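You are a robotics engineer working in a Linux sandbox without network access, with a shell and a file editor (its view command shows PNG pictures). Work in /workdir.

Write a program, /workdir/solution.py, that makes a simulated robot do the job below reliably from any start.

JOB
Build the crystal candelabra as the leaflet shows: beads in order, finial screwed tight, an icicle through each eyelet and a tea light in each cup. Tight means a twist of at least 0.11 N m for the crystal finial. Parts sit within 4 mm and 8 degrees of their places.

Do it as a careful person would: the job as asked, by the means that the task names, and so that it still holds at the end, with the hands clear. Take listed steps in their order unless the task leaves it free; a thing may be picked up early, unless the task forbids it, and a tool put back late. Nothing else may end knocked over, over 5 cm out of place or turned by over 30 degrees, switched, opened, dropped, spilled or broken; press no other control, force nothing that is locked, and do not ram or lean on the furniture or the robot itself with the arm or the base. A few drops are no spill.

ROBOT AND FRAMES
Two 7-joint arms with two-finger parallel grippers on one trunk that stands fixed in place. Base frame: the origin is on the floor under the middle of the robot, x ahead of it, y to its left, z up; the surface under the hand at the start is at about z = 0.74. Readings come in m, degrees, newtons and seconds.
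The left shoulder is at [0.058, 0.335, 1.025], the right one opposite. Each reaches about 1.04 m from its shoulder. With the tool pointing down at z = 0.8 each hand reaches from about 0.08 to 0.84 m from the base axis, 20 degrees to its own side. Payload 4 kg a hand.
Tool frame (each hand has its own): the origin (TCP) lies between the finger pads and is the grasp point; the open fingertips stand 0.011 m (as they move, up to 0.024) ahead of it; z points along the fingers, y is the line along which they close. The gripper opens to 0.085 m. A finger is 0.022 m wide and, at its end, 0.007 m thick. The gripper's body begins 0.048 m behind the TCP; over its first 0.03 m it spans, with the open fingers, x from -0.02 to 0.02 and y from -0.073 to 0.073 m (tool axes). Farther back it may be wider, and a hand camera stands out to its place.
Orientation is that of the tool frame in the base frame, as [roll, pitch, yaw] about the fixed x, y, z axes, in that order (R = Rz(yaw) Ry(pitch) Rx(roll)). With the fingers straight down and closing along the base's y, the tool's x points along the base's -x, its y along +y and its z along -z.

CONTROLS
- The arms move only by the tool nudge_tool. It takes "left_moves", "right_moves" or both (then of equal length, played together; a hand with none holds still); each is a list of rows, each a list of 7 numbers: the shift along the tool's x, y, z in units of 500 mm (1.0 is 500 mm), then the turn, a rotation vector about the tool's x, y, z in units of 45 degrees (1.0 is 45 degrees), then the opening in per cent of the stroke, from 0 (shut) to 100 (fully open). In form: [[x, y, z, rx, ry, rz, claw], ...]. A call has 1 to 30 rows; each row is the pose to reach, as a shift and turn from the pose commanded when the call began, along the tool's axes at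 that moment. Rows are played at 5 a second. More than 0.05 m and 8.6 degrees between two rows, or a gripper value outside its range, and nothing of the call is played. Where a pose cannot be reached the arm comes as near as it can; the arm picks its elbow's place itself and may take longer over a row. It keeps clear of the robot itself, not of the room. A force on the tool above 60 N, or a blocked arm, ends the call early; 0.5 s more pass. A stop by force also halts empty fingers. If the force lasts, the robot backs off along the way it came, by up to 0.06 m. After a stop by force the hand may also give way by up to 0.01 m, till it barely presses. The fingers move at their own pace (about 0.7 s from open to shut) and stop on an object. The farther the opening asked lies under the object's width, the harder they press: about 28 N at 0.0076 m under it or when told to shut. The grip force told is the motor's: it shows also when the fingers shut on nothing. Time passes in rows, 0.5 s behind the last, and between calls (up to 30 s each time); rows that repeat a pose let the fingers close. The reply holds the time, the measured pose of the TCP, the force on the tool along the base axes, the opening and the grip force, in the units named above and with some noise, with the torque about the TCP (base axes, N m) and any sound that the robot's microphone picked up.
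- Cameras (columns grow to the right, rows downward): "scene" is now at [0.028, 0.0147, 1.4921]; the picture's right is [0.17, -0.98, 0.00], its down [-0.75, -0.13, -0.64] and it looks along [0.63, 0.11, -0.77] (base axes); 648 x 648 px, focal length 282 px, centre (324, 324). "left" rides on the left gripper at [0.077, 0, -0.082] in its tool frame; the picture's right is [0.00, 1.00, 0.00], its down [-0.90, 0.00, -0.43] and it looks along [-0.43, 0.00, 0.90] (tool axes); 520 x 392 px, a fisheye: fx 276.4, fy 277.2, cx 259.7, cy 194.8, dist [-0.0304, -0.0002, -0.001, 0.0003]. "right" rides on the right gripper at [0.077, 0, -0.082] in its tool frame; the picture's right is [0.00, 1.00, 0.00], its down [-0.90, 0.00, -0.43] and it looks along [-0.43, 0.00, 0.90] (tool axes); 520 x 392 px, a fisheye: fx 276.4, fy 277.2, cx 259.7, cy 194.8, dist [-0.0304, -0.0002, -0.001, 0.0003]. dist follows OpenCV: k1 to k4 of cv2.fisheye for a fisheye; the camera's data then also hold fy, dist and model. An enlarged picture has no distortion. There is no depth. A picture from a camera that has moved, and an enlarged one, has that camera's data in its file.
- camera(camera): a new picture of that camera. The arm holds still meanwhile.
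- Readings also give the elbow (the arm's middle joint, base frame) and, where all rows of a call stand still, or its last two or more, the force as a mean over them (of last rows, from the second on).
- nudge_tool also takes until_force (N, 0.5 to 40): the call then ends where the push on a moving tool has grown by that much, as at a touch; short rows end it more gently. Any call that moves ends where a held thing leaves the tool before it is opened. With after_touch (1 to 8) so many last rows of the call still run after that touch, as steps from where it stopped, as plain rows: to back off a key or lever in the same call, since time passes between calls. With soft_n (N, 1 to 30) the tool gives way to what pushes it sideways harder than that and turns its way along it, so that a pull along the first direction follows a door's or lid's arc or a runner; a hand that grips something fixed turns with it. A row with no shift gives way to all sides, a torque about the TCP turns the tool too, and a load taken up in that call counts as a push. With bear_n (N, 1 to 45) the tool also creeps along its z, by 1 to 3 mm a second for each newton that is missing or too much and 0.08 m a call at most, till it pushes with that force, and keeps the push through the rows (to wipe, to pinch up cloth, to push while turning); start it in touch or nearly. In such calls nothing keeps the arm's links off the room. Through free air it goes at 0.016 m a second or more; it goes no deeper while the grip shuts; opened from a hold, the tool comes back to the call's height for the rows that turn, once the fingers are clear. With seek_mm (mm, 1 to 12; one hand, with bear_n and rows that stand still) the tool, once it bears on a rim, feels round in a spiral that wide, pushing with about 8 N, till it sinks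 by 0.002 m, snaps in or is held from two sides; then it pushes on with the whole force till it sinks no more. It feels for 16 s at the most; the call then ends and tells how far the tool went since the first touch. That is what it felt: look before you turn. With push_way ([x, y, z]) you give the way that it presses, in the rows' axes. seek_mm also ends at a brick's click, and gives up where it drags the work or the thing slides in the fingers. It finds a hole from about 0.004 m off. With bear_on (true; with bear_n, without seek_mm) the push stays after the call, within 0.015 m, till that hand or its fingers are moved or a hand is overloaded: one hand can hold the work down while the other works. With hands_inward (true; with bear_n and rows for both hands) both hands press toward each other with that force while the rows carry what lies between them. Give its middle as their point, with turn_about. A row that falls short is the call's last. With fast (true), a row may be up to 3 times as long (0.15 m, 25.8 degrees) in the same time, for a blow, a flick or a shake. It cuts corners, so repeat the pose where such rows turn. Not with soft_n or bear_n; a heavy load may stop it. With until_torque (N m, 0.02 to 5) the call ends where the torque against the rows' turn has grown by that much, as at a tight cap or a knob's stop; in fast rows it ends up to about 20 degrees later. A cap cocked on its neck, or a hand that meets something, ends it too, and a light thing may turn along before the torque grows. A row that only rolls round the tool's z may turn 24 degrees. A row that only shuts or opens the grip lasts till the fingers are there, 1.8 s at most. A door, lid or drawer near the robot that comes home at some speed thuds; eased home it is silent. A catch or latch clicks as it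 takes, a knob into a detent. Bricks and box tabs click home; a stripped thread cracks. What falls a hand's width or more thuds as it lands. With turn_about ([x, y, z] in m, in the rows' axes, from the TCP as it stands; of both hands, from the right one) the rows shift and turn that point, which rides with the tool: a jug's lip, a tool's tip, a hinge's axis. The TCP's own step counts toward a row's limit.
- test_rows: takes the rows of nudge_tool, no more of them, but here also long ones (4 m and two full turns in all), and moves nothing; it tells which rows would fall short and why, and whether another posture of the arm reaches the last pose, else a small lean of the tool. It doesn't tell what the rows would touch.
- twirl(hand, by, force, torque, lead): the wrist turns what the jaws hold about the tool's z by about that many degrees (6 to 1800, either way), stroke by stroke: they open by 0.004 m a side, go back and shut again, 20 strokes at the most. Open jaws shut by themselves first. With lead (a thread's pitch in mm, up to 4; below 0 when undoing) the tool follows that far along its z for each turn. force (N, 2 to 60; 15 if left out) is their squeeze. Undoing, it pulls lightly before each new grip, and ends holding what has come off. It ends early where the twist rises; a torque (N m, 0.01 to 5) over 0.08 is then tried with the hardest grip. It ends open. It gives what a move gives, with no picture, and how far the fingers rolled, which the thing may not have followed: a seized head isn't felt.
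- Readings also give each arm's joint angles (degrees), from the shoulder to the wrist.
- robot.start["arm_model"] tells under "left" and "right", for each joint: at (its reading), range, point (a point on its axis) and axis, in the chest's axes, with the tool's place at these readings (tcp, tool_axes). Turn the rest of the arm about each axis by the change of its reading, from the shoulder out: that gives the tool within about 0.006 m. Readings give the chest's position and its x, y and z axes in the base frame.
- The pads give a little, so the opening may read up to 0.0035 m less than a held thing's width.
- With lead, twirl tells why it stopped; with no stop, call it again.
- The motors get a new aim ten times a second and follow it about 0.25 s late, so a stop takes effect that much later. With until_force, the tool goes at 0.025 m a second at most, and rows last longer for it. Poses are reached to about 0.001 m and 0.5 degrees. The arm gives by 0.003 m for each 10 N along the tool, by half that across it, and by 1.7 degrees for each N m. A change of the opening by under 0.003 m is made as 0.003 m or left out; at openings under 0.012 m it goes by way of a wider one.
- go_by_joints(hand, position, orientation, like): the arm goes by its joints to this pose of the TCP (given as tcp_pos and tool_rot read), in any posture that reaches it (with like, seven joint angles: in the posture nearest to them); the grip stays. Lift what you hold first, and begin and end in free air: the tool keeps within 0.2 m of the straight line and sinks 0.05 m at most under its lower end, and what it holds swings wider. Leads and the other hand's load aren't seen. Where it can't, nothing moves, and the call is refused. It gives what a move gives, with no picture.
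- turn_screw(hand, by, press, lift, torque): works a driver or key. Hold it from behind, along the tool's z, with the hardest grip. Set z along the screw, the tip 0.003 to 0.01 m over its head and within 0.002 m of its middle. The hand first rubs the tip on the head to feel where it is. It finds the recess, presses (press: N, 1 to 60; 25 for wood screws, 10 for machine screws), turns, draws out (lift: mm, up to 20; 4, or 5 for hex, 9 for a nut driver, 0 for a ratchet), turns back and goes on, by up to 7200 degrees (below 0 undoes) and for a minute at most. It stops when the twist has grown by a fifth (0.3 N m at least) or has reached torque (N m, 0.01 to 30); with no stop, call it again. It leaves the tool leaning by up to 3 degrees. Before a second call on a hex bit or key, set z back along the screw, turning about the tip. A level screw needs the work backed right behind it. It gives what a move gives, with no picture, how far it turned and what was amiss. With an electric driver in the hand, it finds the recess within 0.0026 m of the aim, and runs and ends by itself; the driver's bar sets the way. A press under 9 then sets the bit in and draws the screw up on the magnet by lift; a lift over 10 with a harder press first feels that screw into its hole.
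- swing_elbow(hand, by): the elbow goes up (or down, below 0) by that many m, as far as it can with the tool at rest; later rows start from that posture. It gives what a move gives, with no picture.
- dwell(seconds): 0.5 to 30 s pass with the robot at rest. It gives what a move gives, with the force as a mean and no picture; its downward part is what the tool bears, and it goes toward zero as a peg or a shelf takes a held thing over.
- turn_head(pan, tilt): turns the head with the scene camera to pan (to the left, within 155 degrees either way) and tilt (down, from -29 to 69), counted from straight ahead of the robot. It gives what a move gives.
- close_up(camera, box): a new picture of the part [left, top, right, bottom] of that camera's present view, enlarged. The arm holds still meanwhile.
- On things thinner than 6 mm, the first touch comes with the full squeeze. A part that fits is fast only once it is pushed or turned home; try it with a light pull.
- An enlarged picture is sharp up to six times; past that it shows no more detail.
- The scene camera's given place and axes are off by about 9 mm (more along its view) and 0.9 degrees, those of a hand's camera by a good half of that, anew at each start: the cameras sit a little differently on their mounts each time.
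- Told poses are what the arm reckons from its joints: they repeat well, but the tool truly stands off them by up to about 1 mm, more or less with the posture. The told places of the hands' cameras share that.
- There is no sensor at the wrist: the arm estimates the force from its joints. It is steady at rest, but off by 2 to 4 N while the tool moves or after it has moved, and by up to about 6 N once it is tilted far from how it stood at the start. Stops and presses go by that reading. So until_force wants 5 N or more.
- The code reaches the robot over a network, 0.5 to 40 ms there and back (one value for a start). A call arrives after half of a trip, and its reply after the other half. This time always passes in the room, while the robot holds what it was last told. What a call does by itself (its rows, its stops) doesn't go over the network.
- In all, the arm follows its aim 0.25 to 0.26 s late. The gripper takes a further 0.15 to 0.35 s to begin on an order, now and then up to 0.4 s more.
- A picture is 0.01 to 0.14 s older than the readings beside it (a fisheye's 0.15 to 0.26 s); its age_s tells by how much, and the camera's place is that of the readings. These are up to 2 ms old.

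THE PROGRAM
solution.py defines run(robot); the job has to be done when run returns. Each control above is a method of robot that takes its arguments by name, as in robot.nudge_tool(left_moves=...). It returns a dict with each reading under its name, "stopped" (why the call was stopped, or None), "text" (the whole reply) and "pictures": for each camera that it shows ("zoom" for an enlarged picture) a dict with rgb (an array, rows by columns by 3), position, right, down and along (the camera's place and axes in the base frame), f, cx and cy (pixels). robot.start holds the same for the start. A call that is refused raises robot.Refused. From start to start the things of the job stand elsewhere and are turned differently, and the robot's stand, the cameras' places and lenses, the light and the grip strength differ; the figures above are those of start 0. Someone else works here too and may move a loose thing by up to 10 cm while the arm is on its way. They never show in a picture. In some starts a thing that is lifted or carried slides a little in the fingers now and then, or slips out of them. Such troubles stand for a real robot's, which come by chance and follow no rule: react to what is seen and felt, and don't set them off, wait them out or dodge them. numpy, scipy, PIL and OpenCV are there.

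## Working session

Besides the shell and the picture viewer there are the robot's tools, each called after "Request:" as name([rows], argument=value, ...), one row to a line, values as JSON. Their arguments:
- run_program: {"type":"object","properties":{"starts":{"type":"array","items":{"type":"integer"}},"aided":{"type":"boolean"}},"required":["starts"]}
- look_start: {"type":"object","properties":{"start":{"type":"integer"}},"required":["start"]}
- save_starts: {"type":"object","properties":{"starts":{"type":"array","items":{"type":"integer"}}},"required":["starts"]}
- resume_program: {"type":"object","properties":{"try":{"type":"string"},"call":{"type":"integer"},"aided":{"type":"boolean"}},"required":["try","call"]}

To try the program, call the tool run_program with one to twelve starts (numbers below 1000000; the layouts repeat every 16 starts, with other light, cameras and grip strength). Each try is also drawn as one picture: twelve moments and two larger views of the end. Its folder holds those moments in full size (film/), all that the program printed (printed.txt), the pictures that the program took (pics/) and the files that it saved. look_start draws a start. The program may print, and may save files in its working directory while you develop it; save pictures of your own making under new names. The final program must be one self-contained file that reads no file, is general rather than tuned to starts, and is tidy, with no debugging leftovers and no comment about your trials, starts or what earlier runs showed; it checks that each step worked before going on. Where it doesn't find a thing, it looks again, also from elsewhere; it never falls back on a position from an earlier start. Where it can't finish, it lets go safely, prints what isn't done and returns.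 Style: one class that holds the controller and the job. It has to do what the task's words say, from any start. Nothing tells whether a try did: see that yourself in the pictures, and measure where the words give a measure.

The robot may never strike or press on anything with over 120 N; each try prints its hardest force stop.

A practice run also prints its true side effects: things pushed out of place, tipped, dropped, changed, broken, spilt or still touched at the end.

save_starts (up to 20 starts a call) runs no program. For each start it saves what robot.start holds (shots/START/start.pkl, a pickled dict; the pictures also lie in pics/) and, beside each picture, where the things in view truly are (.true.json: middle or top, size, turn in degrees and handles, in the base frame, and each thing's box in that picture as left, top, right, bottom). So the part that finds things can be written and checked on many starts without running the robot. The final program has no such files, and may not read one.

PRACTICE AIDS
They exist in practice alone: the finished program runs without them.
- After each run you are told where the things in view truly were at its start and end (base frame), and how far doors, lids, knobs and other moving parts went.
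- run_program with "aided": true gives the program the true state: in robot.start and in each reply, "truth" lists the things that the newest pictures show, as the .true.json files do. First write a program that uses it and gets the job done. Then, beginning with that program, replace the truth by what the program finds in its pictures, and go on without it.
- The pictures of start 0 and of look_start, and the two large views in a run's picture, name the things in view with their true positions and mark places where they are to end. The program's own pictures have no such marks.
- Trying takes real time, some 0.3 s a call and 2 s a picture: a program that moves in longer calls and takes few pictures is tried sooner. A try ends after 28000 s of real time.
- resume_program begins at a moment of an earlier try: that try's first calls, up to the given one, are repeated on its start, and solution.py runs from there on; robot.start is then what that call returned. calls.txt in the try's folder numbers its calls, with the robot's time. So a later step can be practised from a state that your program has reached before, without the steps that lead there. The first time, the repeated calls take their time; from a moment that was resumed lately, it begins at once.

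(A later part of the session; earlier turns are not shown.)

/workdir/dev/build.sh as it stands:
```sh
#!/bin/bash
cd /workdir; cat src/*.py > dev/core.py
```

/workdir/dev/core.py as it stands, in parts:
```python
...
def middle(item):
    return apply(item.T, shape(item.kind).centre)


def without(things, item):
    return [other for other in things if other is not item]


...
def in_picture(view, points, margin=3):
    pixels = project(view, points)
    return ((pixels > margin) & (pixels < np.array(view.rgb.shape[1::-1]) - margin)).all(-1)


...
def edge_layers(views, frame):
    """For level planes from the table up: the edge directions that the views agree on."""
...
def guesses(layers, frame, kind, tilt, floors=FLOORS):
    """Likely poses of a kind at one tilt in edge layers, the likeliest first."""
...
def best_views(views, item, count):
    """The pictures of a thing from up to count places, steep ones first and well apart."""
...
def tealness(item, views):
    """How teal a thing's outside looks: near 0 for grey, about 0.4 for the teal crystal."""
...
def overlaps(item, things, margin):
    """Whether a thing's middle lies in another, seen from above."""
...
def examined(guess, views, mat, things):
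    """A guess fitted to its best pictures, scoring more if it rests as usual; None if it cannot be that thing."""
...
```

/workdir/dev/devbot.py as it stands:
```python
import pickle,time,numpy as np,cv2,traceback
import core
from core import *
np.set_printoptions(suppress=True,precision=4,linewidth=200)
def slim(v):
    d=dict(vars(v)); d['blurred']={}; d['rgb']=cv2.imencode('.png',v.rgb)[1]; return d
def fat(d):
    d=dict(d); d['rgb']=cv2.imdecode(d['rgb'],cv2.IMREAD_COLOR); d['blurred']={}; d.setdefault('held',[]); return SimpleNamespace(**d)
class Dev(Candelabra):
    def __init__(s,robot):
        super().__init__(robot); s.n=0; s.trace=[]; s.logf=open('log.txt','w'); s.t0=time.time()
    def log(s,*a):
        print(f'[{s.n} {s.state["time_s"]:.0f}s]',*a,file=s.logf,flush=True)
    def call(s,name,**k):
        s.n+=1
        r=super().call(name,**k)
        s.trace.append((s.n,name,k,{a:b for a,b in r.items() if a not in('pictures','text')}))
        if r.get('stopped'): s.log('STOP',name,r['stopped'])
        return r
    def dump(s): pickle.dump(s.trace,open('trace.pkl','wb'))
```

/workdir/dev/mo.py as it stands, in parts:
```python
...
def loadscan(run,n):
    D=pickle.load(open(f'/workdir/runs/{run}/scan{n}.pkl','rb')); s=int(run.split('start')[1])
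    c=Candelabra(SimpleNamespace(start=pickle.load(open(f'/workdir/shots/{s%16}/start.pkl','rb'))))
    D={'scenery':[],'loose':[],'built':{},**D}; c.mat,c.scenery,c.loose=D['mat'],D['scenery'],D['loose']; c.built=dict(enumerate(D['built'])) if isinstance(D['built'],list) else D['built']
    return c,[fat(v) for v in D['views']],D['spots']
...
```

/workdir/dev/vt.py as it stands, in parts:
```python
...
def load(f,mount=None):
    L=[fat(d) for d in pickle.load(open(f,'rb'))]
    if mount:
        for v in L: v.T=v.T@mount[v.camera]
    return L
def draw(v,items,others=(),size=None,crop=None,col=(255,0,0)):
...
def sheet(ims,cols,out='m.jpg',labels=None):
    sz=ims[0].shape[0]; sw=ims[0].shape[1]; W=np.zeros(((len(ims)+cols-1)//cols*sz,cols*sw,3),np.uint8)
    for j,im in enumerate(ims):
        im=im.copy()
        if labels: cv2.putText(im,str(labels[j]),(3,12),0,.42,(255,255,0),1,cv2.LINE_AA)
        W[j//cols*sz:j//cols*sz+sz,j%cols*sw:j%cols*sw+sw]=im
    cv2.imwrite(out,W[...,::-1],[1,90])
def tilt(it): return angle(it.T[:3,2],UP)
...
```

```bash
cd /workdir && cat dev/full.py dev/upset.py dev/sm.py dev/tr.py dev/pk.py dev/off.py; ls; ls runs 2>/dev/null | tail -8
```

```text
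from vt import *
import inspect,io
_fit=core.fit
class Full(Dev):
    KEEP=('mat','scenery','built','loose','mount','parked','opening','held','surveys','lens','offered','tried','screwed','tight','inspected')
    def __init__(s,robot):
        super().__init__(robot); s.ims=[]; s.labels=[]; s.pics=[]; s.sheetno=0
        def fit2(item,views,others=(),*a,**k):
            r=_fit(item,views,others,*a,**k); who=inspect.stack(0)[1].function
            if who in('measure','take','check_grip','find_seat','in_place','refit'):
                R=s.tool(s.held.hand)[:3,:3] if who=='check_grip' else np.eye(3)
                d=R.T@(middle(r)-middle(item))*1e3; w=R.T@np.degrees(turn_vector(r.T[:3,:3]@item.T[:3,:3].T))
                s.log(f'  fit {who} {item.kind} {r.score:.2f} n{r.count} d{d.round(1)} w{w.round(1)}'+(' slid' if who=='check_grip' and a else ''))
                if who=='check_grip' and a and r.score<=s.last+.08: return r
                s.last=r.score
                near=k.get('near'); crop=(near[0],near[1]) if near else (middle(r),shape(r.kind).radius*1.15+.006)
                for v in views[:2] if who!='refit' or r.score>.35 else []:
                    s.ims.append(draw(v,[r],others,size=260,crop=crop)); s.labels.append(f'{s.n} {who} {r.score:.2f}'); v.blurred={}
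                s.pics.append(dict(n=s.n,who=who,item=item.T.copy(),kind=item.kind,res=r.T.copy(),others=[(o.kind,o.T.copy()) for o in others],views=[slimj(v) for v in views[:2]],a=a,k=k))
            return r
        core.fit=fit2; core.print=s.say
    def say(s,*a): s.log('PRINT',*a)
    def call(s,name,**k):
        r=super().call(name,**k)
        if r.get('heard'): s.log('HEARD',r['heard'])
        return r
    def flush(s,name):
        if s.ims: sheet(s.ims,6,f's{s.sheetno:02d}_{name}.jpg',s.labels); pickle.dump(s.pics,open(f's{s.sheetno:02d}.pkl','wb')); s.sheetno+=1
        s.ims=[]; s.labels=[]; s.pics=[]
    def make_out(s,views,spots):
        pickle.dump(dict(views=[slimj(v) for v in views],spots=spots,mat=s.mat,scenery=s.scenery,built=s.built,loose=s.loose),open(f'scan{s.surveys}.pkl','wb'))
        super().make_out(views,spots); s.log('world',' '.join(f'{i.kind}{np.round(middle(i)[:2],3).tolist()}'+(f'@{tilt(i):.0f}' if tilt(i)>1 else '') for i in s.loose+s.parts()[:1]),'missing',dict(s.missing()))
    def inspect(s):
        pickle.dump({k:getattr(s,k) for k in s.KEEP},open(f'ck{s.n}.pkl','wb')); s.log('STEP inspect'); sa=s.scan_all
        def scan():
            v,x=sa(); pickle.dump(dict(views=[slimj(w) for w in v],spots=x,mat=s.mat,scenery=s.scenery,built=s.built,loose=s.loose),open('scan99.pkl','wb')); return v,x
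        s.scan_all=scan
        try: super().inspect()
        finally: s.flush('inspect'); s.scan_all=sa
    def measure(s,item,views):
        r=super().measure(item,views); s.log(f'  measured {r.score if hasattr(r,"score") else -1:.2f} tilt {tilt(r):.0f} d{((middle(r)-middle(item))*1e3).round(1)}'); return r
    def take(s,item,goals,entry,plan):
        s.log('take',item.kind,middle(item).round(3),f'tilt {tilt(item):.0f}','seat' if entry else 'aside',plan.hand,plan.grip.pitch,f'{plan.cost:.1f}')
        p=super().take(item,goals,entry,plan); lean=lambda T:angle(T[:3,2],-UP)
        s.log(' took',p and f'pitch {p.grip.pitch} lift {p.grip.lift} lean {lean(p.pick):.0f},{lean(p.place):.0f} drop {p.drop*1e3:.0f} w {s.state[p.hand+"_grip_width"]} F {s.state[p.hand+"_gripper_force"]}'); return p
    def lower(s,goal,start):
        r=super().lower(goal,start); h=s.held.hand; s.log(f' lower left {r*1e3:.1f} off',((s.tool(h)[:2,3]-goal[:2,3])*1e3).round(1),s.state[h+'_force']); return r
    def stroke(s,hand,T,deg):
        r=super().stroke(hand,T,deg); S=s.state; s.log(f' stroke {s.screwed} twist {r:.2f}',S[hand+'_tcp_pos'],s.trace[-2][3][hand+'_force'],s.trace[-2][3][hand+'_grip_width'],S[hand+'_joint angles'][::6]); return r
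    def screw_tight(s):
        pickle.dump({k:getattr(s,k) for k in s.KEEP},open(f'ck{s.n}.pkl','wb')); s.log('STEP screw')
        try: super().screw_tight()
        finally: s.flush('screw')
    def build(s,step):
        pickle.dump({k:getattr(s,k) for k in s.KEEP},open(f'ck{s.n}.pkl','wb')); s.log('STEP',len(s.built),step.kind,f'real {time.time()-s.t0:.0f} cpu {time.process_time():.0f}')
        try: super().build(step)
        finally: s.flush(step.kind)
def slimj(v):
    d=dict(vars(v)); d['blurred']={}; d['rgb']=cv2.imencode('.jpg',v.rgb,[1,97])[1]; return d
def go(robot,ck=None,cls=Full):
    c=cls(robot)
    try:
        if ck:
            vars(c).update(pickle.load(open(ck,'rb'))); rec=c.recover; c.recover=lambda:setattr(c,'recover',rec)
        c.run()
    except Exception: c.log(traceback.format_exc())
    finally: c.flush('end'); c.dump(); print('built',len(c.built)-1,'calls',c.n)
# rehearsal: lays parts down gently in overturned poses, forgets them, and lets the job find and right them
from full import *
class Upset(Full):
    def __init__(s,robot):
        super().__init__(robot); k=int(abs(robot.start['left_tcp_pos'][0]*1e4+robot.start['right_tcp_pos'][1]*1e4))%2
        s.todo=[dict(foot=(60,126),icicle=(62,),light=(90,135)),dict(spacer=(90,),icicle=(62,),cup=(90,160),light=(90,))][k]; s.rng=np.random.default_rng(k)
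        s.todo.pop('foot',0)
    def build(s,step):
        tilts=s.todo.pop(step.kind,None)
        if tilts:
            items=[i for i in s.loose if i.kind==step.kind]
            for t in tilts:
                for it in items:
                    goals=np.array([T for spot in islice(s.free_spots(it),5) for yaw in range(0,360,30) for T in spins(it.kind,shifted(template(it.kind,t,yaw)[0],spot))[::12]])
                    s.log('UPSET',it.kind,t)
                    if s.move_to(it,goals): items=[s.loose[-1]]; break
            s.loose=without(s.loose,items[0]); s.flush('upset'); s.log('UPSET done'); s.recover()
        super().build(step)
# compact summary of runs: python dev/sm.py 018 [start]
import sys,glob,re
for d in sorted(glob.glob(f'/workdir/runs/{sys.argv[1]}_start{sys.argv[2] if len(sys.argv)>2 else "*"}')):
    print('==',d.split('/')[-1]); L=open(d+'/log.txt').read().split('\n'); step=''; tw=[]
    for l in L:
        if ' STEP ' in l: step=' '.join(l.split()[3:5]); continue
        m=re.search(r'fit (\w+) (\w+) ([\d.]+) n(\d+) d\[(.*?)\] w\[(.*?)\]',l)
        if m:
            dd=[abs(float(x)) for x in m[5].split()]; w=[abs(float(x)) for x in m[6].split()]
            if m[1]!='refit' and (float(m[3])<.45 or max(dd[:2])>2.8 or dd[2]>3.5 or m[1] not in('measure',) and max(w)>4.5) and 'slid' not in l: print(step,'|',re.sub(' +',' ',l))
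        elif 'lower left' in l:
            if float(l.split()[4])>(2 if 'finial' not in step else 7.5): print(step,'|',l)
        elif ' measured ' in l or 'changed by as much' in l: pass
        elif ' stroke ' in l: tw.append((int(l.split()[3]),float(l.split()[5])))
        elif ' take ' in l:
            if 'aside' in l and 'finial' not in l: print(step,'|',re.sub(' +',' ',l))
        elif ' took ' in l:
            if 'None' in l: print(step,'|',l)
        elif ' world ' in l: 
            if 'missing {}' not in l: print(l[:14],l[l.index('missing'):])
        elif 'STOP' in l and 'finial' in step: pass
        elif l.startswith('  ') or 'left the tool' in l and 'STOP' in l: pass
        elif l: print(step,'|',l.replace('PRINT Looking again','T').replace('; the commanded pose is now the measured one','')[:150])
    if tw: print('  twist',max([t for a,t in tw if a<2100]+[0]),tw[-4:])
import pickle,sys,numpy as np
tr=pickle.load(open(f'runs/{sys.argv[1]}/trace.pkl','rb')); h=sys.argv[2]
for n,name,k,r in tr:
    if int(sys.argv[3])<=n<=int(sys.argv[4]) and name!='close_up':
        print(n,name,r['time_s'],*[r.get(h+x) for x in('_tcp_pos','_tool_rot','_force','_torque','_grip_width','_gripper_force','_joint angles')],{a:b for a,b in r.items() if not a.startswith(('left','right','chest','head','time')) and b})
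# python dev/pk.py run from to : redraw saved fits larger
from vt import *
import glob
ims=[];lab=[]
for a in sys.argv[1:]:
  run,lo,hi=a.split(':')
  for f in sorted(glob.glob(f'/workdir/runs/{run}/s[0-9]*.pkl')):
    for p in pickle.load(open(f,'rb')):
        if int(lo)<=p['n']<=int(hi) and p['who']!='refit':
            it=thing(p['kind'],p['res']); near=p['k'].get('near')
            for v in p['views']: ims.append(draw(fat(v),[it],[thing(*o) for o in p['others']],size=300,crop=near or (middle(it),shape(it.kind).radius*1.15+.008))); lab.append(f"{run[9:]} {p['n']} {p['who']}")
sheet(ims,6,'m.jpg',lab)
from vt import *
def at(run,ck,call=None):
    s=int(run.split('start')[1]); c=Candelabra(SimpleNamespace(start=pickle.load(open(f'/workdir/shots/{s%16}/start.pkl','rb'))))
    vars(c).update(pickle.load(open(f'/workdir/runs/{run}/ck{ck}.pkl','rb')))
    for n,name,k,r in pickle.load(open(f'/workdir/runs/{run}/trace.pkl','rb')):
        if n<=(call or ck): c.state.update(r)
    return c
def pp(T): return f'{T[:3,3].round(3)} tilt {np.degrees(tilt_and_yaw(T[:3,:3])[0]).round(0)[:2]} yaw {tilt_and_yaw(T[:3,:3])[1]:.0f}'
def plot(c,out,extra=()):
    k=900; im=np.full((int(.62*k),int(1.2*k),3),255,np.uint8); P=lambda p:(int((.6-p[1])*k),int((.36-p[0])*k))
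    cv2.rectangle(im,P([-.16,-.38]),P([.16,.38]),(200,200,200),1); cv2.line(im,P([-.3,WALL]),P([.4,WALL]),(0,0,0))
    for it in c.things():
        for p in apply(inverse(c.mat),cloud_of([it])[1:]): cv2.circle(im,P(p),0,(0,0,255) if it.kind==out else (120,90,60),-1)
        if among(it,c.loose): cv2.putText(im,it.kind[:3],P(apply(inverse(c.mat),middle(it))),0,.4,(0,140,0))
    for h in SIDE: cv2.circle(im,P(apply(inverse(c.mat),c.berth(h))),5,(255,0,255),-1)
    return im
all_scene.png
dev
m.jpg
m2.jpg
o1.txt
o2.txt
pics
runs
shots
solution.py
src
start0
021_start26
021_start29
022_start32
022_start33
022_start36
022_start41
022_start42
022_start43
```

```bash
cd /workdir && grep -n "" runs/022_start36/log.txt | sed -n '/ STEP 5 spacer/,+45p' | cut -c1-170 | head -60; grep -n "slipped" runs/022_start36/log.txt | head; python dev/tr.py 022_start36 left 328 336 | cut -c1-260;  python dev/tr.py 022_start36 right 328 336 | cut -c1-200
```

```text
34:[187 196s] PRINT Looking again: the bead slipped out
62:[333 337s] PRINT Looking again: the spacer slipped out
328 nudge_tool 332.0 [0.4966, 0.1607, 0.9679] [179.9, 0.0, -101.4] [-1.1, 0.8, 1.1] [-0.23, -0.03, 0.08] 0.027 17.5 [23.4, 25.4, 3.6, 88.4, -1.7, 66.3, 81.9] {}
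330 nudge_tool 333.4 [0.4962, 0.1435, 0.962] [179.8, 0.0, -101.4] [-0.8, 1.1, 1.2] [-0.3, 0.07, 0.05] 0.027 17.2 [25.0, 26.6, 3.1, 87.7, -1.6, 65.9, 79.8] {}
332 nudge_tool 334.6 [0.498, 0.1428, 0.9624] [-179.7, 0.2, -101.4] [-1.3, 1.4, 1.1] [-0.29, -0.06, 0.03] 0.027 17.4 [25.3, 26.5, 3.2, 87.8, -1.3, 65.5, 79.5] {}
333 nudge_tool 336.9 [0.4972, 0.1432, 0.9393] [180.0, 0.7, -101.4] [-1.6, 0.1, 1.9] [-0.05, -0.14, 0.07] 0.0205 0.0 [25.4, 28.1, 3.1, 89.8, -0.9, 62.3, 79.1] {'stopped': 'stopped in row 10 (left hand): the held thing left the tool; the commanded pose is now th
334 nudge_tool 338.4 [0.4973, 0.1433, 0.9394] [180.0, 0.7, -101.4] [-1.6, 0.0, 1.9] [-0.06, -0.19, 0.12] 0.0304 0.1 [25.4, 28.0, 3.1, 89.8, -0.9, 62.3, 79.1] {}
335 nudge_tool 340.1 [0.4971, 0.143, 1.0204] [-179.9, 0.7, -101.4] [-1.4, 0.1, -0.5] [0.08, -0.12, -0.03] 0.0304 0.0 [25.1, 24.0, 2.5, 80.6, -0.4, 75.5, 78.7] {}
336 nudge_tool 342.8 [0.4705, 0.4118, 1.0731] [-180.0, 11.8, -142.0] [-1.3, 0.4, 0.5] [0.0, -0.23, 0.09] 0.0851 0.0 [-3.1, 7.5, 4.5, 94.6, 5.8, 67.9, 147.8] {}
328 nudge_tool 332.0 [0.4804, -0.1926, 1.0504] [179.8, 0.1, -105.1] [1.5, 1.4, 1.3] [-0.13, 0.26, 0.19] 0.0851 0.0 [41.4, 20.1, 34.0, 83.9, -11.4, 79.6, -112.0] {}
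330 nudge_tool 333.4 [0.4805, -0.1926, 1.0504] [179.8, 0.1, -105.1] [1.4, 1.3, 1.3] [-0.12, 0.26, 0.18] 0.0851 0.1 [41.4, 20.1, 34.0, 83.8, -11.4, 79.6, -112.0] {}
332 nudge_tool 334.6 [0.4805, -0.1927, 1.0504] [179.9, 0.1, -105.1] [1.4, 1.4, 1.3] [-0.12, 0.24, 0.2] 0.0851 0.0 [41.4, 20.1, 34.0, 83.8, -11.4, 79.6, -112.0] {}
333 nudge_tool 336.9 [0.4805, -0.1926, 1.0504] [179.9, 0.1, -105.1] [1.3, 1.4, 1.4] [-0.13, 0.25, 0.19] 0.0851 0.0 [41.4, 20.1, 34.0, 83.9, -11.4, 79.6, -112.0] {'stopped': 'stopped in row 10 (left ha
334 nudge_tool 338.4 [0.4805, -0.1926, 1.0504] [179.9, 0.1, -105.1] [1.4, 1.3, 1.4] [-0.13, 0.24, 0.17] 0.0851 0.1 [41.4, 20.1, 34.0, 83.9, -11.4, 79.6, -112.0] {}
335 nudge_tool 340.1 [0.4805, -0.1926, 1.0504] [179.9, 0.1, -105.1] [1.4, 1.4, 1.4] [-0.12, 0.25, 0.18] 0.0851 0.1 [41.4, 20.1, 34.0, 83.9, -11.4, 79.6, -112.0] {}
336 nudge_tool 342.8 [0.4805, -0.1927, 1.0504] [179.9, 0.1, -105.1] [1.5, -1.3, 1.3] [0.27, 0.17, 0.17] 0.0851 0.0 [41.4, 20.1, 34.0, 83.9, -11.4, 79.6, -112.0] {}
```

```bash
cd /workdir && sed -n '20,100p' runs/022_start36/log.txt | sed 's/  */ /g' | cut -c1-330
```

```text
[152 143s] took pitch -45 lift 0 lean 45,45 drop 0 w 0.0502 F 29.1
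[159 151s] fit find_seat base 0.64 n220 d[-1.1 -1.3 0.3] w[ 0. -0. -0.]
[161 152s] fit check_grip foot 0.58 n124 d[ 0.5 0.3 -0.6] w[ 0.1 1.9 -0.2]
[161 152s] fit check_grip foot 0.61 n124 d[ 1.4 0.4 -1.4] w[ 0.1 2.7 -0.2] slid
[164 164s] lower left 0.3 off [-0.4 -0.1] [-0.4, 1.1, 4.2]
[170 170s] fit in_place foot 0.59 n441 d[-0.5 -0.2 0.9] w[ 1.1 0.8 -0.2]
[170 170s] STEP 2 bead real 448 cpu 46
[170 170s] take bead [ 0.563 -0.041 0.762] tilt 0 seat right 24 1.9
[178 181s] fit measure bead 0.75 n217 d[-0.4 0.7 0.4] w[-0. -0.1 0. ]
[178 181s] measured -1.00 tilt 0 d[-0.4 0.7 0.5]
[181 187s] fit take bead 0.82 n106 d[-0.1 -0.2 0. ] w[-0. 0. 0.]
[184 192s] took pitch 24 lift -3.5 lean 24,24 drop 10 w 0.0331 F 23.1
[187 196s] STOP nudge_tool stopped in row 3 (right hand): the held thing left the tool; the commanded pose is now the measured one
[187 196s] HEARD thud
[187 196s] PRINT Looking again: the bead slipped out
[288 253s] fit refit base 0.61 n2397 d[ 0.5 1.7 -0.5] w[-0. 0. 0.2]
[288 253s] fit refit base 0.61 n2411 d[-2.2 0.4 -0.5] w[-0. 0. 0.1]
[288 253s] fit refit base 0.15 n2139 d[-1.2 -1.5 -3. ] w[-0. 0. -0.]
[288 253s] fit refit base 0.12 n2600 d[-0.5 -1.3 -1.5] w[-0. 0. -2.2]
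[288 253s] fit refit base 0.17 n1912 d[-0.1 -0.9 -2.4] w[-0. 0. -0.1]
[288 253s] world icicle[0.445, 0.246] icicle[0.486, 0.256] icicle[0.527, 0.266] icicle[0.568, 0.275] crown[0.456, 0.426] light[0.251, 0.486]@22 light[0.279, 0.228]@17 light[0.361, 0.179] light[0.308, 0.385] bead[0.582, -0.107] cup[0.49, -0.047] cup[0.419, -0.222] cup[0.663, -0.218] cup[0.367, 0.094] spacer[0.404, 0.102] spacer[0
[288 253s] STEP 2 bead real 634 cpu 59
[288 253s] take bead [0.537 0.025 0.762] tilt 0 seat left 24 2.5
[294 280s] fit measure bead 0.63 n217 d[-1.1 -0.3 1.3] w[ 0.8 -0.4 -0. ]
[294 280s] measured -1.00 tilt 0 d[-1.1 -0.3 1.3]
[297 286s] fit take bead 0.71 n107 d[-0.2 0. -0. ] w[ 0. -0. 0.]
[300 291s] took pitch 24 lift -3.5 lean 24,24 drop 15 w 0.0338 F 29.0
[304 296s] fit find_seat base 0.64 n147 d[-1.1 -0.4 -0.1] w[-0. -0. 0.]
[306 298s] fit check_grip bead 0.84 n98 d[-0.3 1. 1. ] w[-0.1 0. -0. ]
[306 298s] fit check_grip bead 0.86 n98 d[-0.7 1. 1.6] w[-0.1 0. -0. ] slid
[309 308s] lower left -1.0 off [-0.1 0.3] [-2.2, -1.0, 0.4]
[315 314s] fit in_place bead 0.66 n155 d[0.3 0.2 0.2] w[-0.4 -0.7 -0. ]
[315 314s] STEP 3 spacer real 738 cpu 61
[315 314s] take spacer [0.619 0.105 0.753] tilt 0 seat left 0 2.9
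[319 318s] fit measure spacer 0.72 n414 d[-1.7 -0.5 -0.8] w[-1.3 -0.2 1. ]
[319 318s] measured -1.00 tilt 0 d[-1.7 -0.5 -0.8]
[322 323s] fit take spacer 0.80 n213 d[-0.5 0.1 -0. ] w[-0. -0. 0.2]
[325 328s] took pitch 0 lift 0 lean 0,0 drop 52 w 0.027 F 17.5
[329 332s] fit find_seat base 0.66 n202 d[-0. -0.3 0.1] w[-0. -0. 0.]
[331 333s] fit check_grip spacer 0.77 n172 d[0.8 1.3 1.5] w[ 0. 0.5 -0. ]
[331 333s] fit check_grip spacer 0.77 n173 d[-0.1 1.3 2.6] w[ 0. -0.4 0. ] slid
[333 337s] STOP nudge_tool stopped in row 10 (left hand): the held thing left the tool; the commanded pose is now the measured one
[333 337s] PRINT Looking again: the spacer slipped out
[445 397s] fit refit base 0.58 n1751 d[ 1.4 0.5 -0.4] w[ 0. -0. -0.3]
[445 397s] fit refit base 0.58 n1750 d[ 1.9 0.6 -0.4] w[ 0. -0. -0.2]
[445 397s] fit refit base 0.15 n2055 d[-0.2 0.1 -1.2] w[ 0. -0. 0.1]
[445 397s] fit refit base 0.19 n1834 d[-3. 0.9 -1.4] w[ 0. 0. -0.]
[445 397s] fit refit base 0.22 n1627 d[-1.1 3. -0.5] w[-0. -0. 0.1]
[445 397s] world icicle[0.445, 0.246] icicle[0.486, 0.256] icicle[0.527, 0.266] icicle[0.568, 0.276] crown[0.456, 0.426] light[0.25, 0.487]@23 light[0.277, 0.228]@18 light[0.308, 0.385] light[0.361, 0.18] bead[0.582, -0.107] cup[0.49, -0.047] cup[0.419, -0.222] cup[0.366, 0.095] cup[0.663, -0.218] spacer[0.404, 0.102] finial[0.3
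[445 397s] STEP 3 spacer real 930 cpu 75
[445 397s] take spacer [0.404 0.102 0.753] tilt 0 seat right 0 3.8
[450 414s] fit measure spacer 0.76 n418 d[ 0.8 -0.8 -0.3] w[ 0.2 -0.5 -1.2]
[450 414s] measured -1.00 tilt 0 d[ 0.8 -0.9 -0.3]
[453 419s] fit take spacer 0.85 n213 d[-0.1 -0.4 0. ] w[0. 0. 0.1]
[456 425s] took pitch 0 lift 0 lean 0,0 drop 52 w 0.0281 F 23.0
[460 430s] fit find_seat base 0.50 n197 d[ 0.8 -0.8 0.9] w[0. 0. 0.]
[462 431s] fit check_grip spacer 0.81 n178 d[ 0.5 0.4 -0.3] w[-0. -0.1 -0. ]
[462 431s] fit check_grip spacer 0.81 n178 d[ 0.9 0.4 -0.8] w[0. 0.4 0. ] slid
[464 438s] lower left -1.5 off [ 0.3 -0.3] [1.1, -1.1, 1.0]
[470 445s] fit in_place spacer 0.65 n330 d[-0.3 0. 8.8] w[ 0.9 -0. 0. ]
[470 445s] PRINT Looking again: the spacer is not in its place
[578 505s] fit refit base 0.60 n2347 d[-0.7 0.7 -0.2] w[-0. -0. 0.1]
[578 505s] fit refit base 0.60 n2357 d[ 0.1 0.4 -0.2] w[-0. -0. -0.]
[578 505s] fit refit base 0.17 n2154 d[-1.8 -1.8 -0.9] w[-0. 0. 0.]
[578 505s] fit refit base 0.13 n1646 d[1.3 4.2 0.2] w[-0. 0. 3.1]
[578 505s] fit refit base 0.18 n1557 d[ 2.5 -1.1 -0.8] w[ 0. -0. 3.]
[578 505s] world icicle[0.445, 0.246] icicle[0.486, 0.256] icicle[0.526, 0.265] icicle[0.568, 0.275] crown[0.456, 0.425] light[0.25, 0.486]@23 light[0.278, 0.228]@18 light[0.361, 0.179] light[0.309, 0.384] bead[0.582, -0.107] cup[0.49, -0.048] cup[0.419, -0.222] cup[0.367, 0.095] cup[0.663, -0.219] finial[0.317, -0.021]@85 ball[
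[578 505s] STEP 3 spacer real 1151 cpu 94
[578 505s] take spacer [0.339 0.09 0.762] tilt 101 seat left 36 6.0
[585 537s] fit measure spacer 0.10 n397 d[4.6 0.1 2.3] w[ 2.9 -8.5 3.4]
[585 537s] PRINT Looking again: the spacer is not where it was
[690 604s] fit refit base 0.54 n2147 d[-0.1 -0.1 -0.4] w[0. 0. 0.]
[690 604s] fit refit base 0.54 n2147 d[-2. -0.4 -0.4] w[ 0. 0. -0.1]
[690 604s] fit refit base 0.17 n1814 d[-2. 1.6 -3.4] w[-0. -0. 0.1]
[690 604s] fit refit base 0.13 n2368 d[-1.1 -0.5 -3.2] w[-0. 0. -1.7]
[690 604s] fit refit base 0.16 n2089 d[-1. -3. -1.9] w[-0. -0. 0.2]
[690 604s] world icicle[0.445, 0.246] icicle[0.486, 0.257] icicle[0.527, 0.266] icicle[0.568, 0.275] crown[0.456, 0.426] light[0.251, 0.486]@22 light[0.278, 0.228]@18 light[0.308, 0.385] light[0.361, 0.179] bead[0.582, -0.108] cup[0.367, 0.095] cup[0.49, -0.047] cup[0.419, -0.222] cup[0.663, -0.218] finial[0.318, -0.021]@85 ball
[690 604s] STEP 3 spacer real 1329 cpu 110
[690 604s] take crown [0.456 0.426 0.758] tilt 1 aside left -12 2.6
[695 627s] fit measure crown 0.50 n2601 d[-0.4 -1.6 -1.1] w[-0.2 -0.1 -0. ]
[695 627s] measured 0.50 tilt 0 d[-0.4 -1.6 -1.1]
```

```bash
cd /workdir && cat dev/vt.py dev/allscans.py dev/show.py; ls runs/022_start42/*.pkl | xargs -n1 basename | tr '\n' ' '; grep -c "" runs/*/log.txt | tail -30 | tr '\n' ' '; df -h /workdir | tail -1
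```

```text
import sys,os; sys.path.insert(0,'/workdir/dev')
from devbot import *
def load(f,mount=None):
    L=[fat(d) for d in pickle.load(open(f,'rb'))]
    if mount:
        for v in L: v.T=v.T@mount[v.camera]
    return L
def draw(v,items,others=(),size=None,crop=None,col=(255,0,0)):
    k=2; im=cv2.resize(v.rgb,None,fx=k,fy=k,interpolation=cv2.INTER_CUBIC)
    for it in items:
        p,a=seen_outline(it,v,[o for o in others if o is not it])
        for q in project(v,p): cv2.circle(im,(int(round((q[0]+.5)*k*16-8)),int(round((q[1]+.5)*k*16-8))),26,col,-1,cv2.LINE_AA,4)
    if crop is not None:
        c=(project(v,crop[0])+.5)*k; r=v.f*crop[1]/np.linalg.norm(crop[0]-v.T[:3,3])*k
        im=cv2.warpAffine(im,np.array([[size/2/r,0,size/2-c[0]*size/2/r],[0,size/2/r,size/2-c[1]*size/2/r]]),(size,size),flags=cv2.INTER_LINEAR)
    return im if size is None else cv2.resize(im,(size,size),interpolation=cv2.INTER_AREA)
def sheet(ims,cols,out='m.jpg',labels=None):
    sz=ims[0].shape[0]; sw=ims[0].shape[1]; W=np.zeros(((len(ims)+cols-1)//cols*sz,cols*sw,3),np.uint8)
    for j,im in enumerate(ims):
        im=im.copy()
        if labels: cv2.putText(im,str(labels[j]),(3,12),0,.42,(255,255,0),1,cv2.LINE_AA)
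        W[j//cols*sz:j//cols*sz+sz,j%cols*sw:j%cols*sw+sw]=im
    cv2.imwrite(out,W[...,::-1],[1,90])
def tilt(it): return angle(it.T[:3,2],UP)
MOUNT=pickle.load(open('/workdir/dev/mounts.pkl','rb'))
def old(run,s=0):
    out=[]
    for e in pickle.load(open(f'/workdir/runs/{run}_start{s}/log.pkl','rb')):
        p=e['pic']; P=e['pose']
        v=SimpleNamespace(rgb=p['rgb'],f=p['f'],centre=np.array([p['cx'],p['cy']])-.5,T=told_pose(p)@MOUNT[s][e['hand']],blurred={},camera=e['hand'],hands=[],tag=e['tag'],pose=P,w=e['w'])
        out.append(v)
    return out
def ortho(v,O,ex,ey,xr,yr,size,grid=5,label=1):
    res=max(xr[1]-xr[0],yr[1]-yr[0])/size
    xs=xr[0]+(np.arange(size)+.5)*res; ys=yr[1]-(np.arange(size)+.5)*res
    X=O+(xs[None,:,None]*ex+ys[:,None,None]*ey)*MM
    im=cv2.remap(v.rgb,project(v,X).astype('f4'),None,cv2.INTER_CUBIC); o=im.copy()
    for g in np.arange(np.ceil(xr[0]/grid),xs[-1]/grid):
        c=int((g*grid-xr[0])/res); cv2.line(o,(c,0),(c,size),(255,0,0) if g==0 else (0,160,255),1)
        if g%label==0: cv2.putText(im,f'{g*grid:.0f}',(c-6,10),0,0.36,(255,0,0))
    for g in np.arange(np.ceil(ys[-1]/grid),yr[1]/grid):
        c=int((yr[1]-g*grid)/res); cv2.line(o,(0,c),(size,c),(255,0,0) if g==0 else (0,160,255),1)
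        if g%label==0: cv2.putText(im,f'{g*grid:.0f}',(0,c),0,0.36,(255,0,0))
    return cv2.addWeighted(im,0.75,o,0.25,0)
def tomo(pairs,rmax,zr,size=390,profile=None,at=(0,0),phis=None):
    res=max(rmax,zr[1]-zr[0])/size
    n=size//2; rs=(np.arange(n)+.5)*res*2; zs=zr[1]-(np.arange(n)+.5)*res*2
    acc=np.zeros((n,n)); cnt=0
    for v,T in pairs:
        g=cv2.GaussianBlur(np.sqrt(v.rgb.astype('f4')+8),(0,0),1.0); gx=cv2.Sobel(g,-1,1,0); gy=cv2.Sobel(g,-1,0,1)
        for ph in np.linspace(0,2*np.pi,60,endpoint=False):
            e=np.array([np.cos(ph),np.sin(ph),0]); t=np.array([-e[1],e[0],0])
            P=apply(T,(rs[None,:,None]*e+zs[:,None,None]*UP+[*at,0])*MM); q=project(v,P).astype('f4')
            c=P[n//2,n//4]; d=project(v,c+T[:3,:3]@t*MM)-project(v,c); w=np.linalg.norm(d); d/=w
            s=np.linalg.norm(cv2.remap(gx,q,None,1)*(-d[1])+cv2.remap(gy,q,None,1)*d[0],axis=-1)
            acc+=s/(s+2); cnt+=1
    acc/=cnt; im=cv2.applyColorMap(np.uint8(255*np.clip((acc-np.percentile(acc,20))/(acc.max()-np.percentile(acc,20)),0,1)),cv2.COLORMAP_INFERNO)[...,::-1]
    im=cv2.resize(np.ascontiguousarray(im),(size,size),interpolation=cv2.INTER_CUBIC); o=im.copy(); grid=2 if res*size<30 else 5
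    for g in np.arange(0,res*size,grid): c=int(g/res); cv2.line(o,(c,0),(c,size),(0,200,255)); cv2.putText(im,f'{g:.0f}',(c-5,size-3),0,.36,(0,255,255))
    for g in np.arange(np.ceil(zs[-1]/grid)*grid,zr[1],grid): c=int((zr[1]-g)/res); cv2.line(o,(0,c),(size,c),(0,200,255)); cv2.putText(im,f'{g:.0f}',(size-22,c),0,.36,(0,255,255))
    im=cv2.addWeighted(im,.8,o,.2,0)
    if profile is not None: cv2.polylines(im,[np.int32([[p[0]/res,(zr[1]-p[1])/res] for p in profile])],True,(0,255,0),1,cv2.LINE_AA)
    return im
def flat_fit(kind,T,vs,slack=2*MM,z=True):
    f=thing(kind,T)
    for k in range(2):
        f=fit(f,vs,slack=slack,upright=True,finest=.3*MM)
        if z: f.T[2,3]=T[2,3]
        slack=MM
    return f
# python dev/allscans.py run:scan ... ; prints scores of the found parts
from mo import *
for a in sys.argv[1:]:
    run,n=a.split(':'); c,V,X=loadscan(run,n); t=time.time(); sc={}; e0=core.examined
    def ex(g,*a):
        r=e0(g,*a)
        if r is not None: sc.setdefault(r.kind,[]).append((middle(r),r.score))
        return r
    core.examined=ex
    try: c.make_out(V,X)
    except Trouble as e: print(a,'TROUBLE',e); continue
    finally: core.examined=e0
    S=lambda i:max([s for m,s in sc.get(i.kind,[]) if np.linalg.norm(m-middle(i))<.006]+[0])
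    print(a,round(time.time()-t),' '.join(f'{i.kind[:2]}{S(i)*100:.0f}'+(f'@{tilt(i):.0f}' if tilt(i)>1 else '') for i in sorted(c.loose,key=lambda i:i.kind) if S(i)),dict(c.missing()) or '',flush=True)
    pickle.dump(dict(mat=c.mat,scenery=c.scenery,built=c.built,loose=c.loose),open(f'/tmp/w_{run}_{n}.pkl','wb'))
# python dev/show.py run:scan:kinds ... draws the found parts of the last offline make_out
from mo import *
ims=[];lab=[]
for a in sys.argv[1:]:
    run,n,kinds=a.split(':'); c,V,X=loadscan(run,n); w=pickle.load(open(f'/tmp/w_{run}_{n}.pkl','rb'))
    for it in w['loose']:
        if it.kind in kinds.split(','):
            seen=[v for v in best_views(V,it,4) if in_picture(v,middle(it),40)][:3]
            for v in (seen*3)[:3]:
                ims.append(draw(v,[it],size=200,crop=(middle(it),shape(it.kind).radius+.008))); lab.append(f'{run[9:]} @{tilt(it):.0f} {fit(it,[v],(),.7*MM,.69*MM,leeway(1e-6,1e-4)).score:.2f}')
sheet(ims,9,'m.jpg',lab)
ck116.pkl ck1203.pkl ck146.pkl ck518.pkl ck543.pkl ck571.pkl ck665.pkl ck886.pkl ck985.pkl s00.pkl s01.pkl s02.pkl s03.pkl s04.pkl s05.pkl s06.pkl s07.pkl s08.pkl scan1.pkl scan10.pkl scan2.pkl scan3.pkl scan4.pkl scan5.pkl scan6.pkl scan7.pkl scan8.pkl scan9.pkl trace.pkl runs/015_start0/log.txt:279 runs/015_start1/log.txt:181 runs/015_start11/log.txt:108 runs/015_start4/log.txt:47 runs/016_start11/log.txt:160 runs/017_start11/log.txt:54 runs/018_start12/log.txt:156 runs/018_start2/log.txt:255 runs/018_start3/log.txt:165 runs/018_start5/log.txt:148 runs/018_start7/log.txt:262 runs/018_start9/log.txt:243 runs/019_start12/log.txt:314 runs/019_start13/log.txt:415 runs/019_start14/log.txt:283 runs/019_start15/log.txt:310 runs/019_start3/log.txt:654 runs/019_start5/log.txt:200 runs/021_start19/log.txt:332 runs/021_start21/log.txt:358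 runs/021_start22/log.txt:339 runs/021_start24/log.txt:320 runs/021_start26/log.txt:388 runs/021_start29/log.txt:300 runs/022_start32/log.txt:374 runs/022_start33/log.txt:272 runs/022_start36/log.txt:135 runs/022_start41/log.txt:245 runs/022_start42/log.txt:128 runs/022_start43/log.txt:296 /dev/vda        252G   11G   71G  13% /
```

```bash
cd /workdir && grep -H "slipped\|left the tool" runs/01[4-9]*/log.txt runs/02*/log.txt | grep PRINT | cut -c1-120; ls runs/*/scan[2-9].pkl | sed 's/runs.//; s/.pkl//' | tr '\n' ' '
```

```text
runs/018_start12/log.txt:[258 312s] PRINT Looking again: the left hand did not arrive (stopped in row 4 (left hand): the
runs/018_start12/log.txt:[549 638s] PRINT Looking again: the finial slipped out
runs/018_start3/log.txt:[158 146s] PRINT Looking again: the right hand did not arrive (stopped in row 1 (right hand): th
runs/018_start3/log.txt:[259 241s] PRINT Looking again: the bead slipped out
runs/018_start3/log.txt:[373 329s] PRINT Looking again: the bead slipped out
runs/018_start3/log.txt:[512 473s] PRINT Looking again: the spacer slipped out
runs/018_start3/log.txt:[638 600s] PRINT Looking again: the right hand did not arrive (stopped in row 8 (right hand): th
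runs/019_start13/log.txt:[159 136s] PRINT Looking again: the right hand did not arrive (stopped in row 1 (right hand): t
runs/019_start3/log.txt:[2632 3118s] PRINT Looking again: the cup slipped out
runs/021_start26/log.txt:[127 92s] PRINT Looking again: the foot slipped out
runs/021_start26/log.txt:[784 1125s] PRINT Looking again: the cup slipped out
runs/022_start32/log.txt:[505 632s] PRINT Looking again: the finial slipped out
runs/022_start33/log.txt:[178 170s] PRINT Looking again: the foot slipped out
runs/022_start36/log.txt:[187 196s] PRINT Looking again: the bead slipped out
runs/022_start36/log.txt:[333 337s] PRINT Looking again: the spacer slipped out
runs/022_start41/log.txt:[168 165s] PRINT Looking again: the bead slipped out
015_start0/scan2 015_start1/scan2 015_start11/scan2 015_start4/scan2 018_start12/scan2 018_start12/scan3 018_start12/scan4 018_start12/scan5 018_start2/scan2 018_start2/scan3 018_start2/scan4 018_start3/scan2 018_start3/scan3 018_start3/scan4 018_start3/scan5 018_start3/scan6 018_start3/scan7 018_start5/scan2 018_start5/scan3 018_start5/scan4 018_start5/scan5 018_start5/scan6 018_start5/scan7 018_start5/scan8 018_start7/scan2 018_start7/scan3 018_start7/scan4 018_start9/scan2 018_start9/scan3 018_start9/scan4 019_start12/scan2 019_start12/scan3 019_start12/scan4 019_start13/scan2 019_start13/scan3 019_start13/scan4 019_start13/scan5 019_start13/scan6 019_start13/scan7 019_start13/scan8 019_start13/scan9 019_start14/scan2 019_start14/scan3 019_start15/scan2 019_start15/scan3 019_start3/scan2 019_start3/scan3 019_start3/scan4 019_start3/scan5 019_start3/scan6 019_start3/scan7 019_start3/scan8 019_start3/scan9 019_start5/scan2 019_start5/scan3 019_start5/scan4 019_start5/scan5 019_start5/scan6 019_start5/scan7 019_start5/scan8 019_start5/scan9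 021_start19/scan2 021_start21/scan2 021_start21/scan4 021_start21/scan5 021_start21/scan6 021_start21/scan7 021_start22/scan3 021_start22/scan4 021_start22/scan5 021_start22/scan6 021_start26/scan2 021_start26/scan3 021_start26/scan4 021_start26/scan5 021_start26/scan6 021_start26/scan7 021_start26/scan8 021_start26/scan9 022_start32/scan2 022_start32/scan3 022_start32/scan4 022_start32/scan5 022_start32/scan6 022_start32/scan7 022_start32/scan8 022_start33/scan2 022_start33/scan3 022_start33/scan4 022_start33/scan5 022_start33/scan6 022_start36/scan2 022_start36/scan3 022_start36/scan4 022_start36/scan5 022_start36/scan6 022_start36/scan7 022_start36/scan8 022_start41/scan2 022_start41/scan3 022_start41/scan4 022_start41/scan5 022_start41/scan6 022_start42/scan2 022_start42/scan3 022_start42/scan4 022_start42/scan5 022_start42/scan6 022_start42/scan7 022_start42/scan8 022_start42/scan9 022_start43/scan2 022_start43/scan3 022_start43/scan4 022_start43/scan5 
```

```bash
cd /workdir && cat dev/mo.py | head -20; bash dev/build.sh; (python dev/allscans.py 022_start42:2 022_start42:3 022_start42:4 > o1.txt &  python dev/allscans.py 022_start36:3 022_start36:4 022_start32:2 > o2.txt; wait); cat o1.txt o2.txt; grep "UPSET\|take spacer\|measure spacer" runs/022_start42/log.txt | cut -c1-120
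```

```text
# offline make_out on a saved scan: python dev/mo.py run scanN [worldname]
from vt import *
def loadscan(run,n):
    D=pickle.load(open(f'/workdir/runs/{run}/scan{n}.pkl','rb')); s=int(run.split('start')[1])
    c=Candelabra(SimpleNamespace(start=pickle.load(open(f'/workdir/shots/{s%16}/start.pkl','rb'))))
    D={'scenery':[],'loose':[],'built':{},**D}; c.mat,c.scenery,c.loose=D['mat'],D['scenery'],D['loose']; c.built=dict(enumerate(D['built'])) if isinstance(D['built'],list) else D['built']
    return c,[fat(v) for v in D['views']],D['spots']
def tell(c): return ' '.join(f'{i.kind}{np.round(middle(i)[:2]*1e3).astype(int).tolist()}'.replace(' ','')+(f'@{tilt(i):.0f}' if tilt(i)>1 else '') for i in c.loose+c.parts()[:1] if i.kind!='icicle')+f' yaw {heading(c.built[0].T):.0f} missing {dict(c.missing())}'
if __name__=='__main__':
    c,V,X=loadscan(sys.argv[1],sys.argv[2]); t=time.time(); f0=core.fit
    import inspect
    def f(*a,**k):
        r=f0(*a,**k)
        if inspect.stack(0)[1].function=='refit': print('refit',r.kind,round(r.score,2),end='; ')
        return r
    core.fit=f; c.make_out(V,X); print(round(time.time()-t),tell(c))
    if len(sys.argv)>3: pickle.dump(dict(mat=c.mat,scenery=c.scenery,built=c.built,loose=c.loose),open(f'dev/world{sys.argv[3]}.pkl','wb'))
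022_start42:2 15 ba75 be71 cr79 cu81 cu75 cu74 cu68 fi62@87 li90@17 li90@22 li82@24 li74 sp81 
022_start42:3 17 ba68 be74 cr82 cu76 cu75 cu75 cu74 fi63@90 li92@25 li90@18 li88@22 li74 sp77 {'spacer': 1}
022_start42:4 15 ba66 be73 cr78 cu76 cu76 cu75 cu68 fi64@89 li89@22 li86@18 li85@25 li71 sp79 sp66@89 
022_start36:3 13 ba57 be78 cr76 cu84 cu79 cu78 cu73 fi74@85 li89@23 li79@17 li69 li65 sp77 
022_start36:4 16 ba62 be82 cr77 cu78 cu77 cu76 cu73 fi66@85 li84@23 li71@18 li66 li64 sp50@32 
022_start32:2 12 ba69 be82 cr74 cu88 cu83 cu80 cu71 fi73@88 li74@15 li69 li67 li66 sp75 sp70@89 
[177 187s] UPSET spacer 90
[177 187s] UPSET spacer 90
[177 187s] take spacer [0.676 0.212 0.755] tilt 8 aside right -45 5.5
[186 201s]   fit measure spacer 0.67 n397 d[-0.4  0.  -2.7] w[ 6.3  4.7 -0.5]
[189 206s]   fit take spacer 0.75 n174 d[-0.3 -0.7 -0. ] w[-0.  0.  0.]
[202 231s] UPSET done
[518 449s] take spacer [0.463 0.156 0.753] tilt 0 seat left 0 3.3
[523 478s]   fit measure spacer 0.69 n418 d[ 0.4 -0.   0.2] w[-0.3  0.6  1.3]
[526 483s]   fit take spacer 0.80 n213 d[-0.1 -0.3 -0. ] w[-0.  0. -0.]
[665 604s] take spacer [0.566 0.477 0.756] tilt 16 seat left 12 3.5
[669 624s]   fit measure spacer 0.13 n275 d[ 0.3 -0.  -1.9] w[-0.8 -3.3  0.8]
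```

```bash
cd /workdir && cat > dev/t1.py <<'E'
from mo import *
w=pickle.load(open('/tmp/w_022_start42_4.pkl','rb')); sp=[i for i in w['loose'] if i.kind=='spacer' and tilt(i)>45][0]; print(middle(sp))
ims=[];lab=[]
for n in (2,3,4,5,6):
    c,V,X=loadscan('022_start42',n)
    seen=best_views(V,sp,4); r=examined(sp,V,w['mat'],[]); L=edge_layers(V,w['mat'])
    G=guesses(L,w['mat'],'spacer',90); d=[np.linalg.norm((middle(g)-middle(sp))[:2]) for g in G]; k=int(np.argmin(d))
    e=examined(G[k],V,w['mat'],[])
    print(n,r and round(r.score,2),'teal',round(tealness(sp,seen),2),'rank',k,round(d[k]*1e3,1),e and round(e.score,2), 'free rank',sum(not overlaps(g,without(w['loose'],sp)+w['scenery']+list(w['built'].values()),2*MM) for g in G[:k]))
    seen=[v for v in seen if in_picture(v,middle(sp),40)][:4]
    for v in (seen*4)[:4]: ims.append(draw(v,[r or sp],size=200,crop=(middle(sp),.03))); lab.append(n)
sheet(ims,8,'m.jpg',lab)
E
python dev/t1.py; sed -n '/^.571/,$p' runs/022_start42/log.txt | grep -v refit | sed 's/world.*\(spacer.*spacer\|spacer\)/\1/' | cut -c1-140 | head -30
```

```text
[ 0.8406 -0.005   0.7759]
2 0.49 teal -0.05 rank 2 17.8 None free rank 1
3 0.31 teal -0.05 rank 14 15.5 0.31 free rank 12
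4 0.26 teal -0.05 rank 30 16.4 0.12 free rank 22
5 0.49 teal -0.05 rank 1 25.1 None free rank 0
6 0.32 teal -0.05 rank 14 13.5 0.32 free rank 12
[571 553s]   fit in_place ball 0.58 n223 d[0.  0.6 0.4] w[ 0.1 -1.2  0. ]
[571 553s] STEP 5 spacer real 1234 cpu 112
[571 553s] PRINT Looking again: the spacer cannot be reached
[665 604s] spacer[0.566, 0.477]@16 base[0.545, 0.186] missing {}
[665 604s] STEP 5 spacer real 1357 cpu 129
[665 604s] take spacer [0.566 0.477 0.756] tilt 16 seat left 12 3.5
[669 624s]   fit measure spacer 0.13 n275 d[ 0.3 -0.  -1.9] w[-0.8 -3.3  0.8]
[669 624s] PRINT Looking again: the spacer is not where it was
[780 693s] spacer': 1}
[886 767s] spacer[0.841, -0.005]@89 base[0.544, 0.186] missing {}
[886 767s] STEP 5 spacer real 1699 cpu 164
[886 767s] PRINT Looking again: the spacer cannot be reached
[985 844s] spacer[0.843, -0.002]@86 finial[0.622, -0.183]@84 base[0.544, 0.186] missing {}
[985 844s] STEP 5 spacer real 1851 cpu 177
[985 844s] PRINT Looking again: the spacer cannot be reached
[1094 920s] spacer': 1}
[1203 996s] spacer[0.842, -0.004]@88 base[0.545, 0.186] missing {}
[1203 996s] STEP 5 spacer real 2179 cpu 210
[1203 996s] PRINT Looking again: the spacer cannot be reached
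[1204 1014s] PRINT Not done: spacer, crown, bead, finial, icicle, icicle, icicle, icicle, cup, cup, cup, cup, light, light, light, light, ti
```

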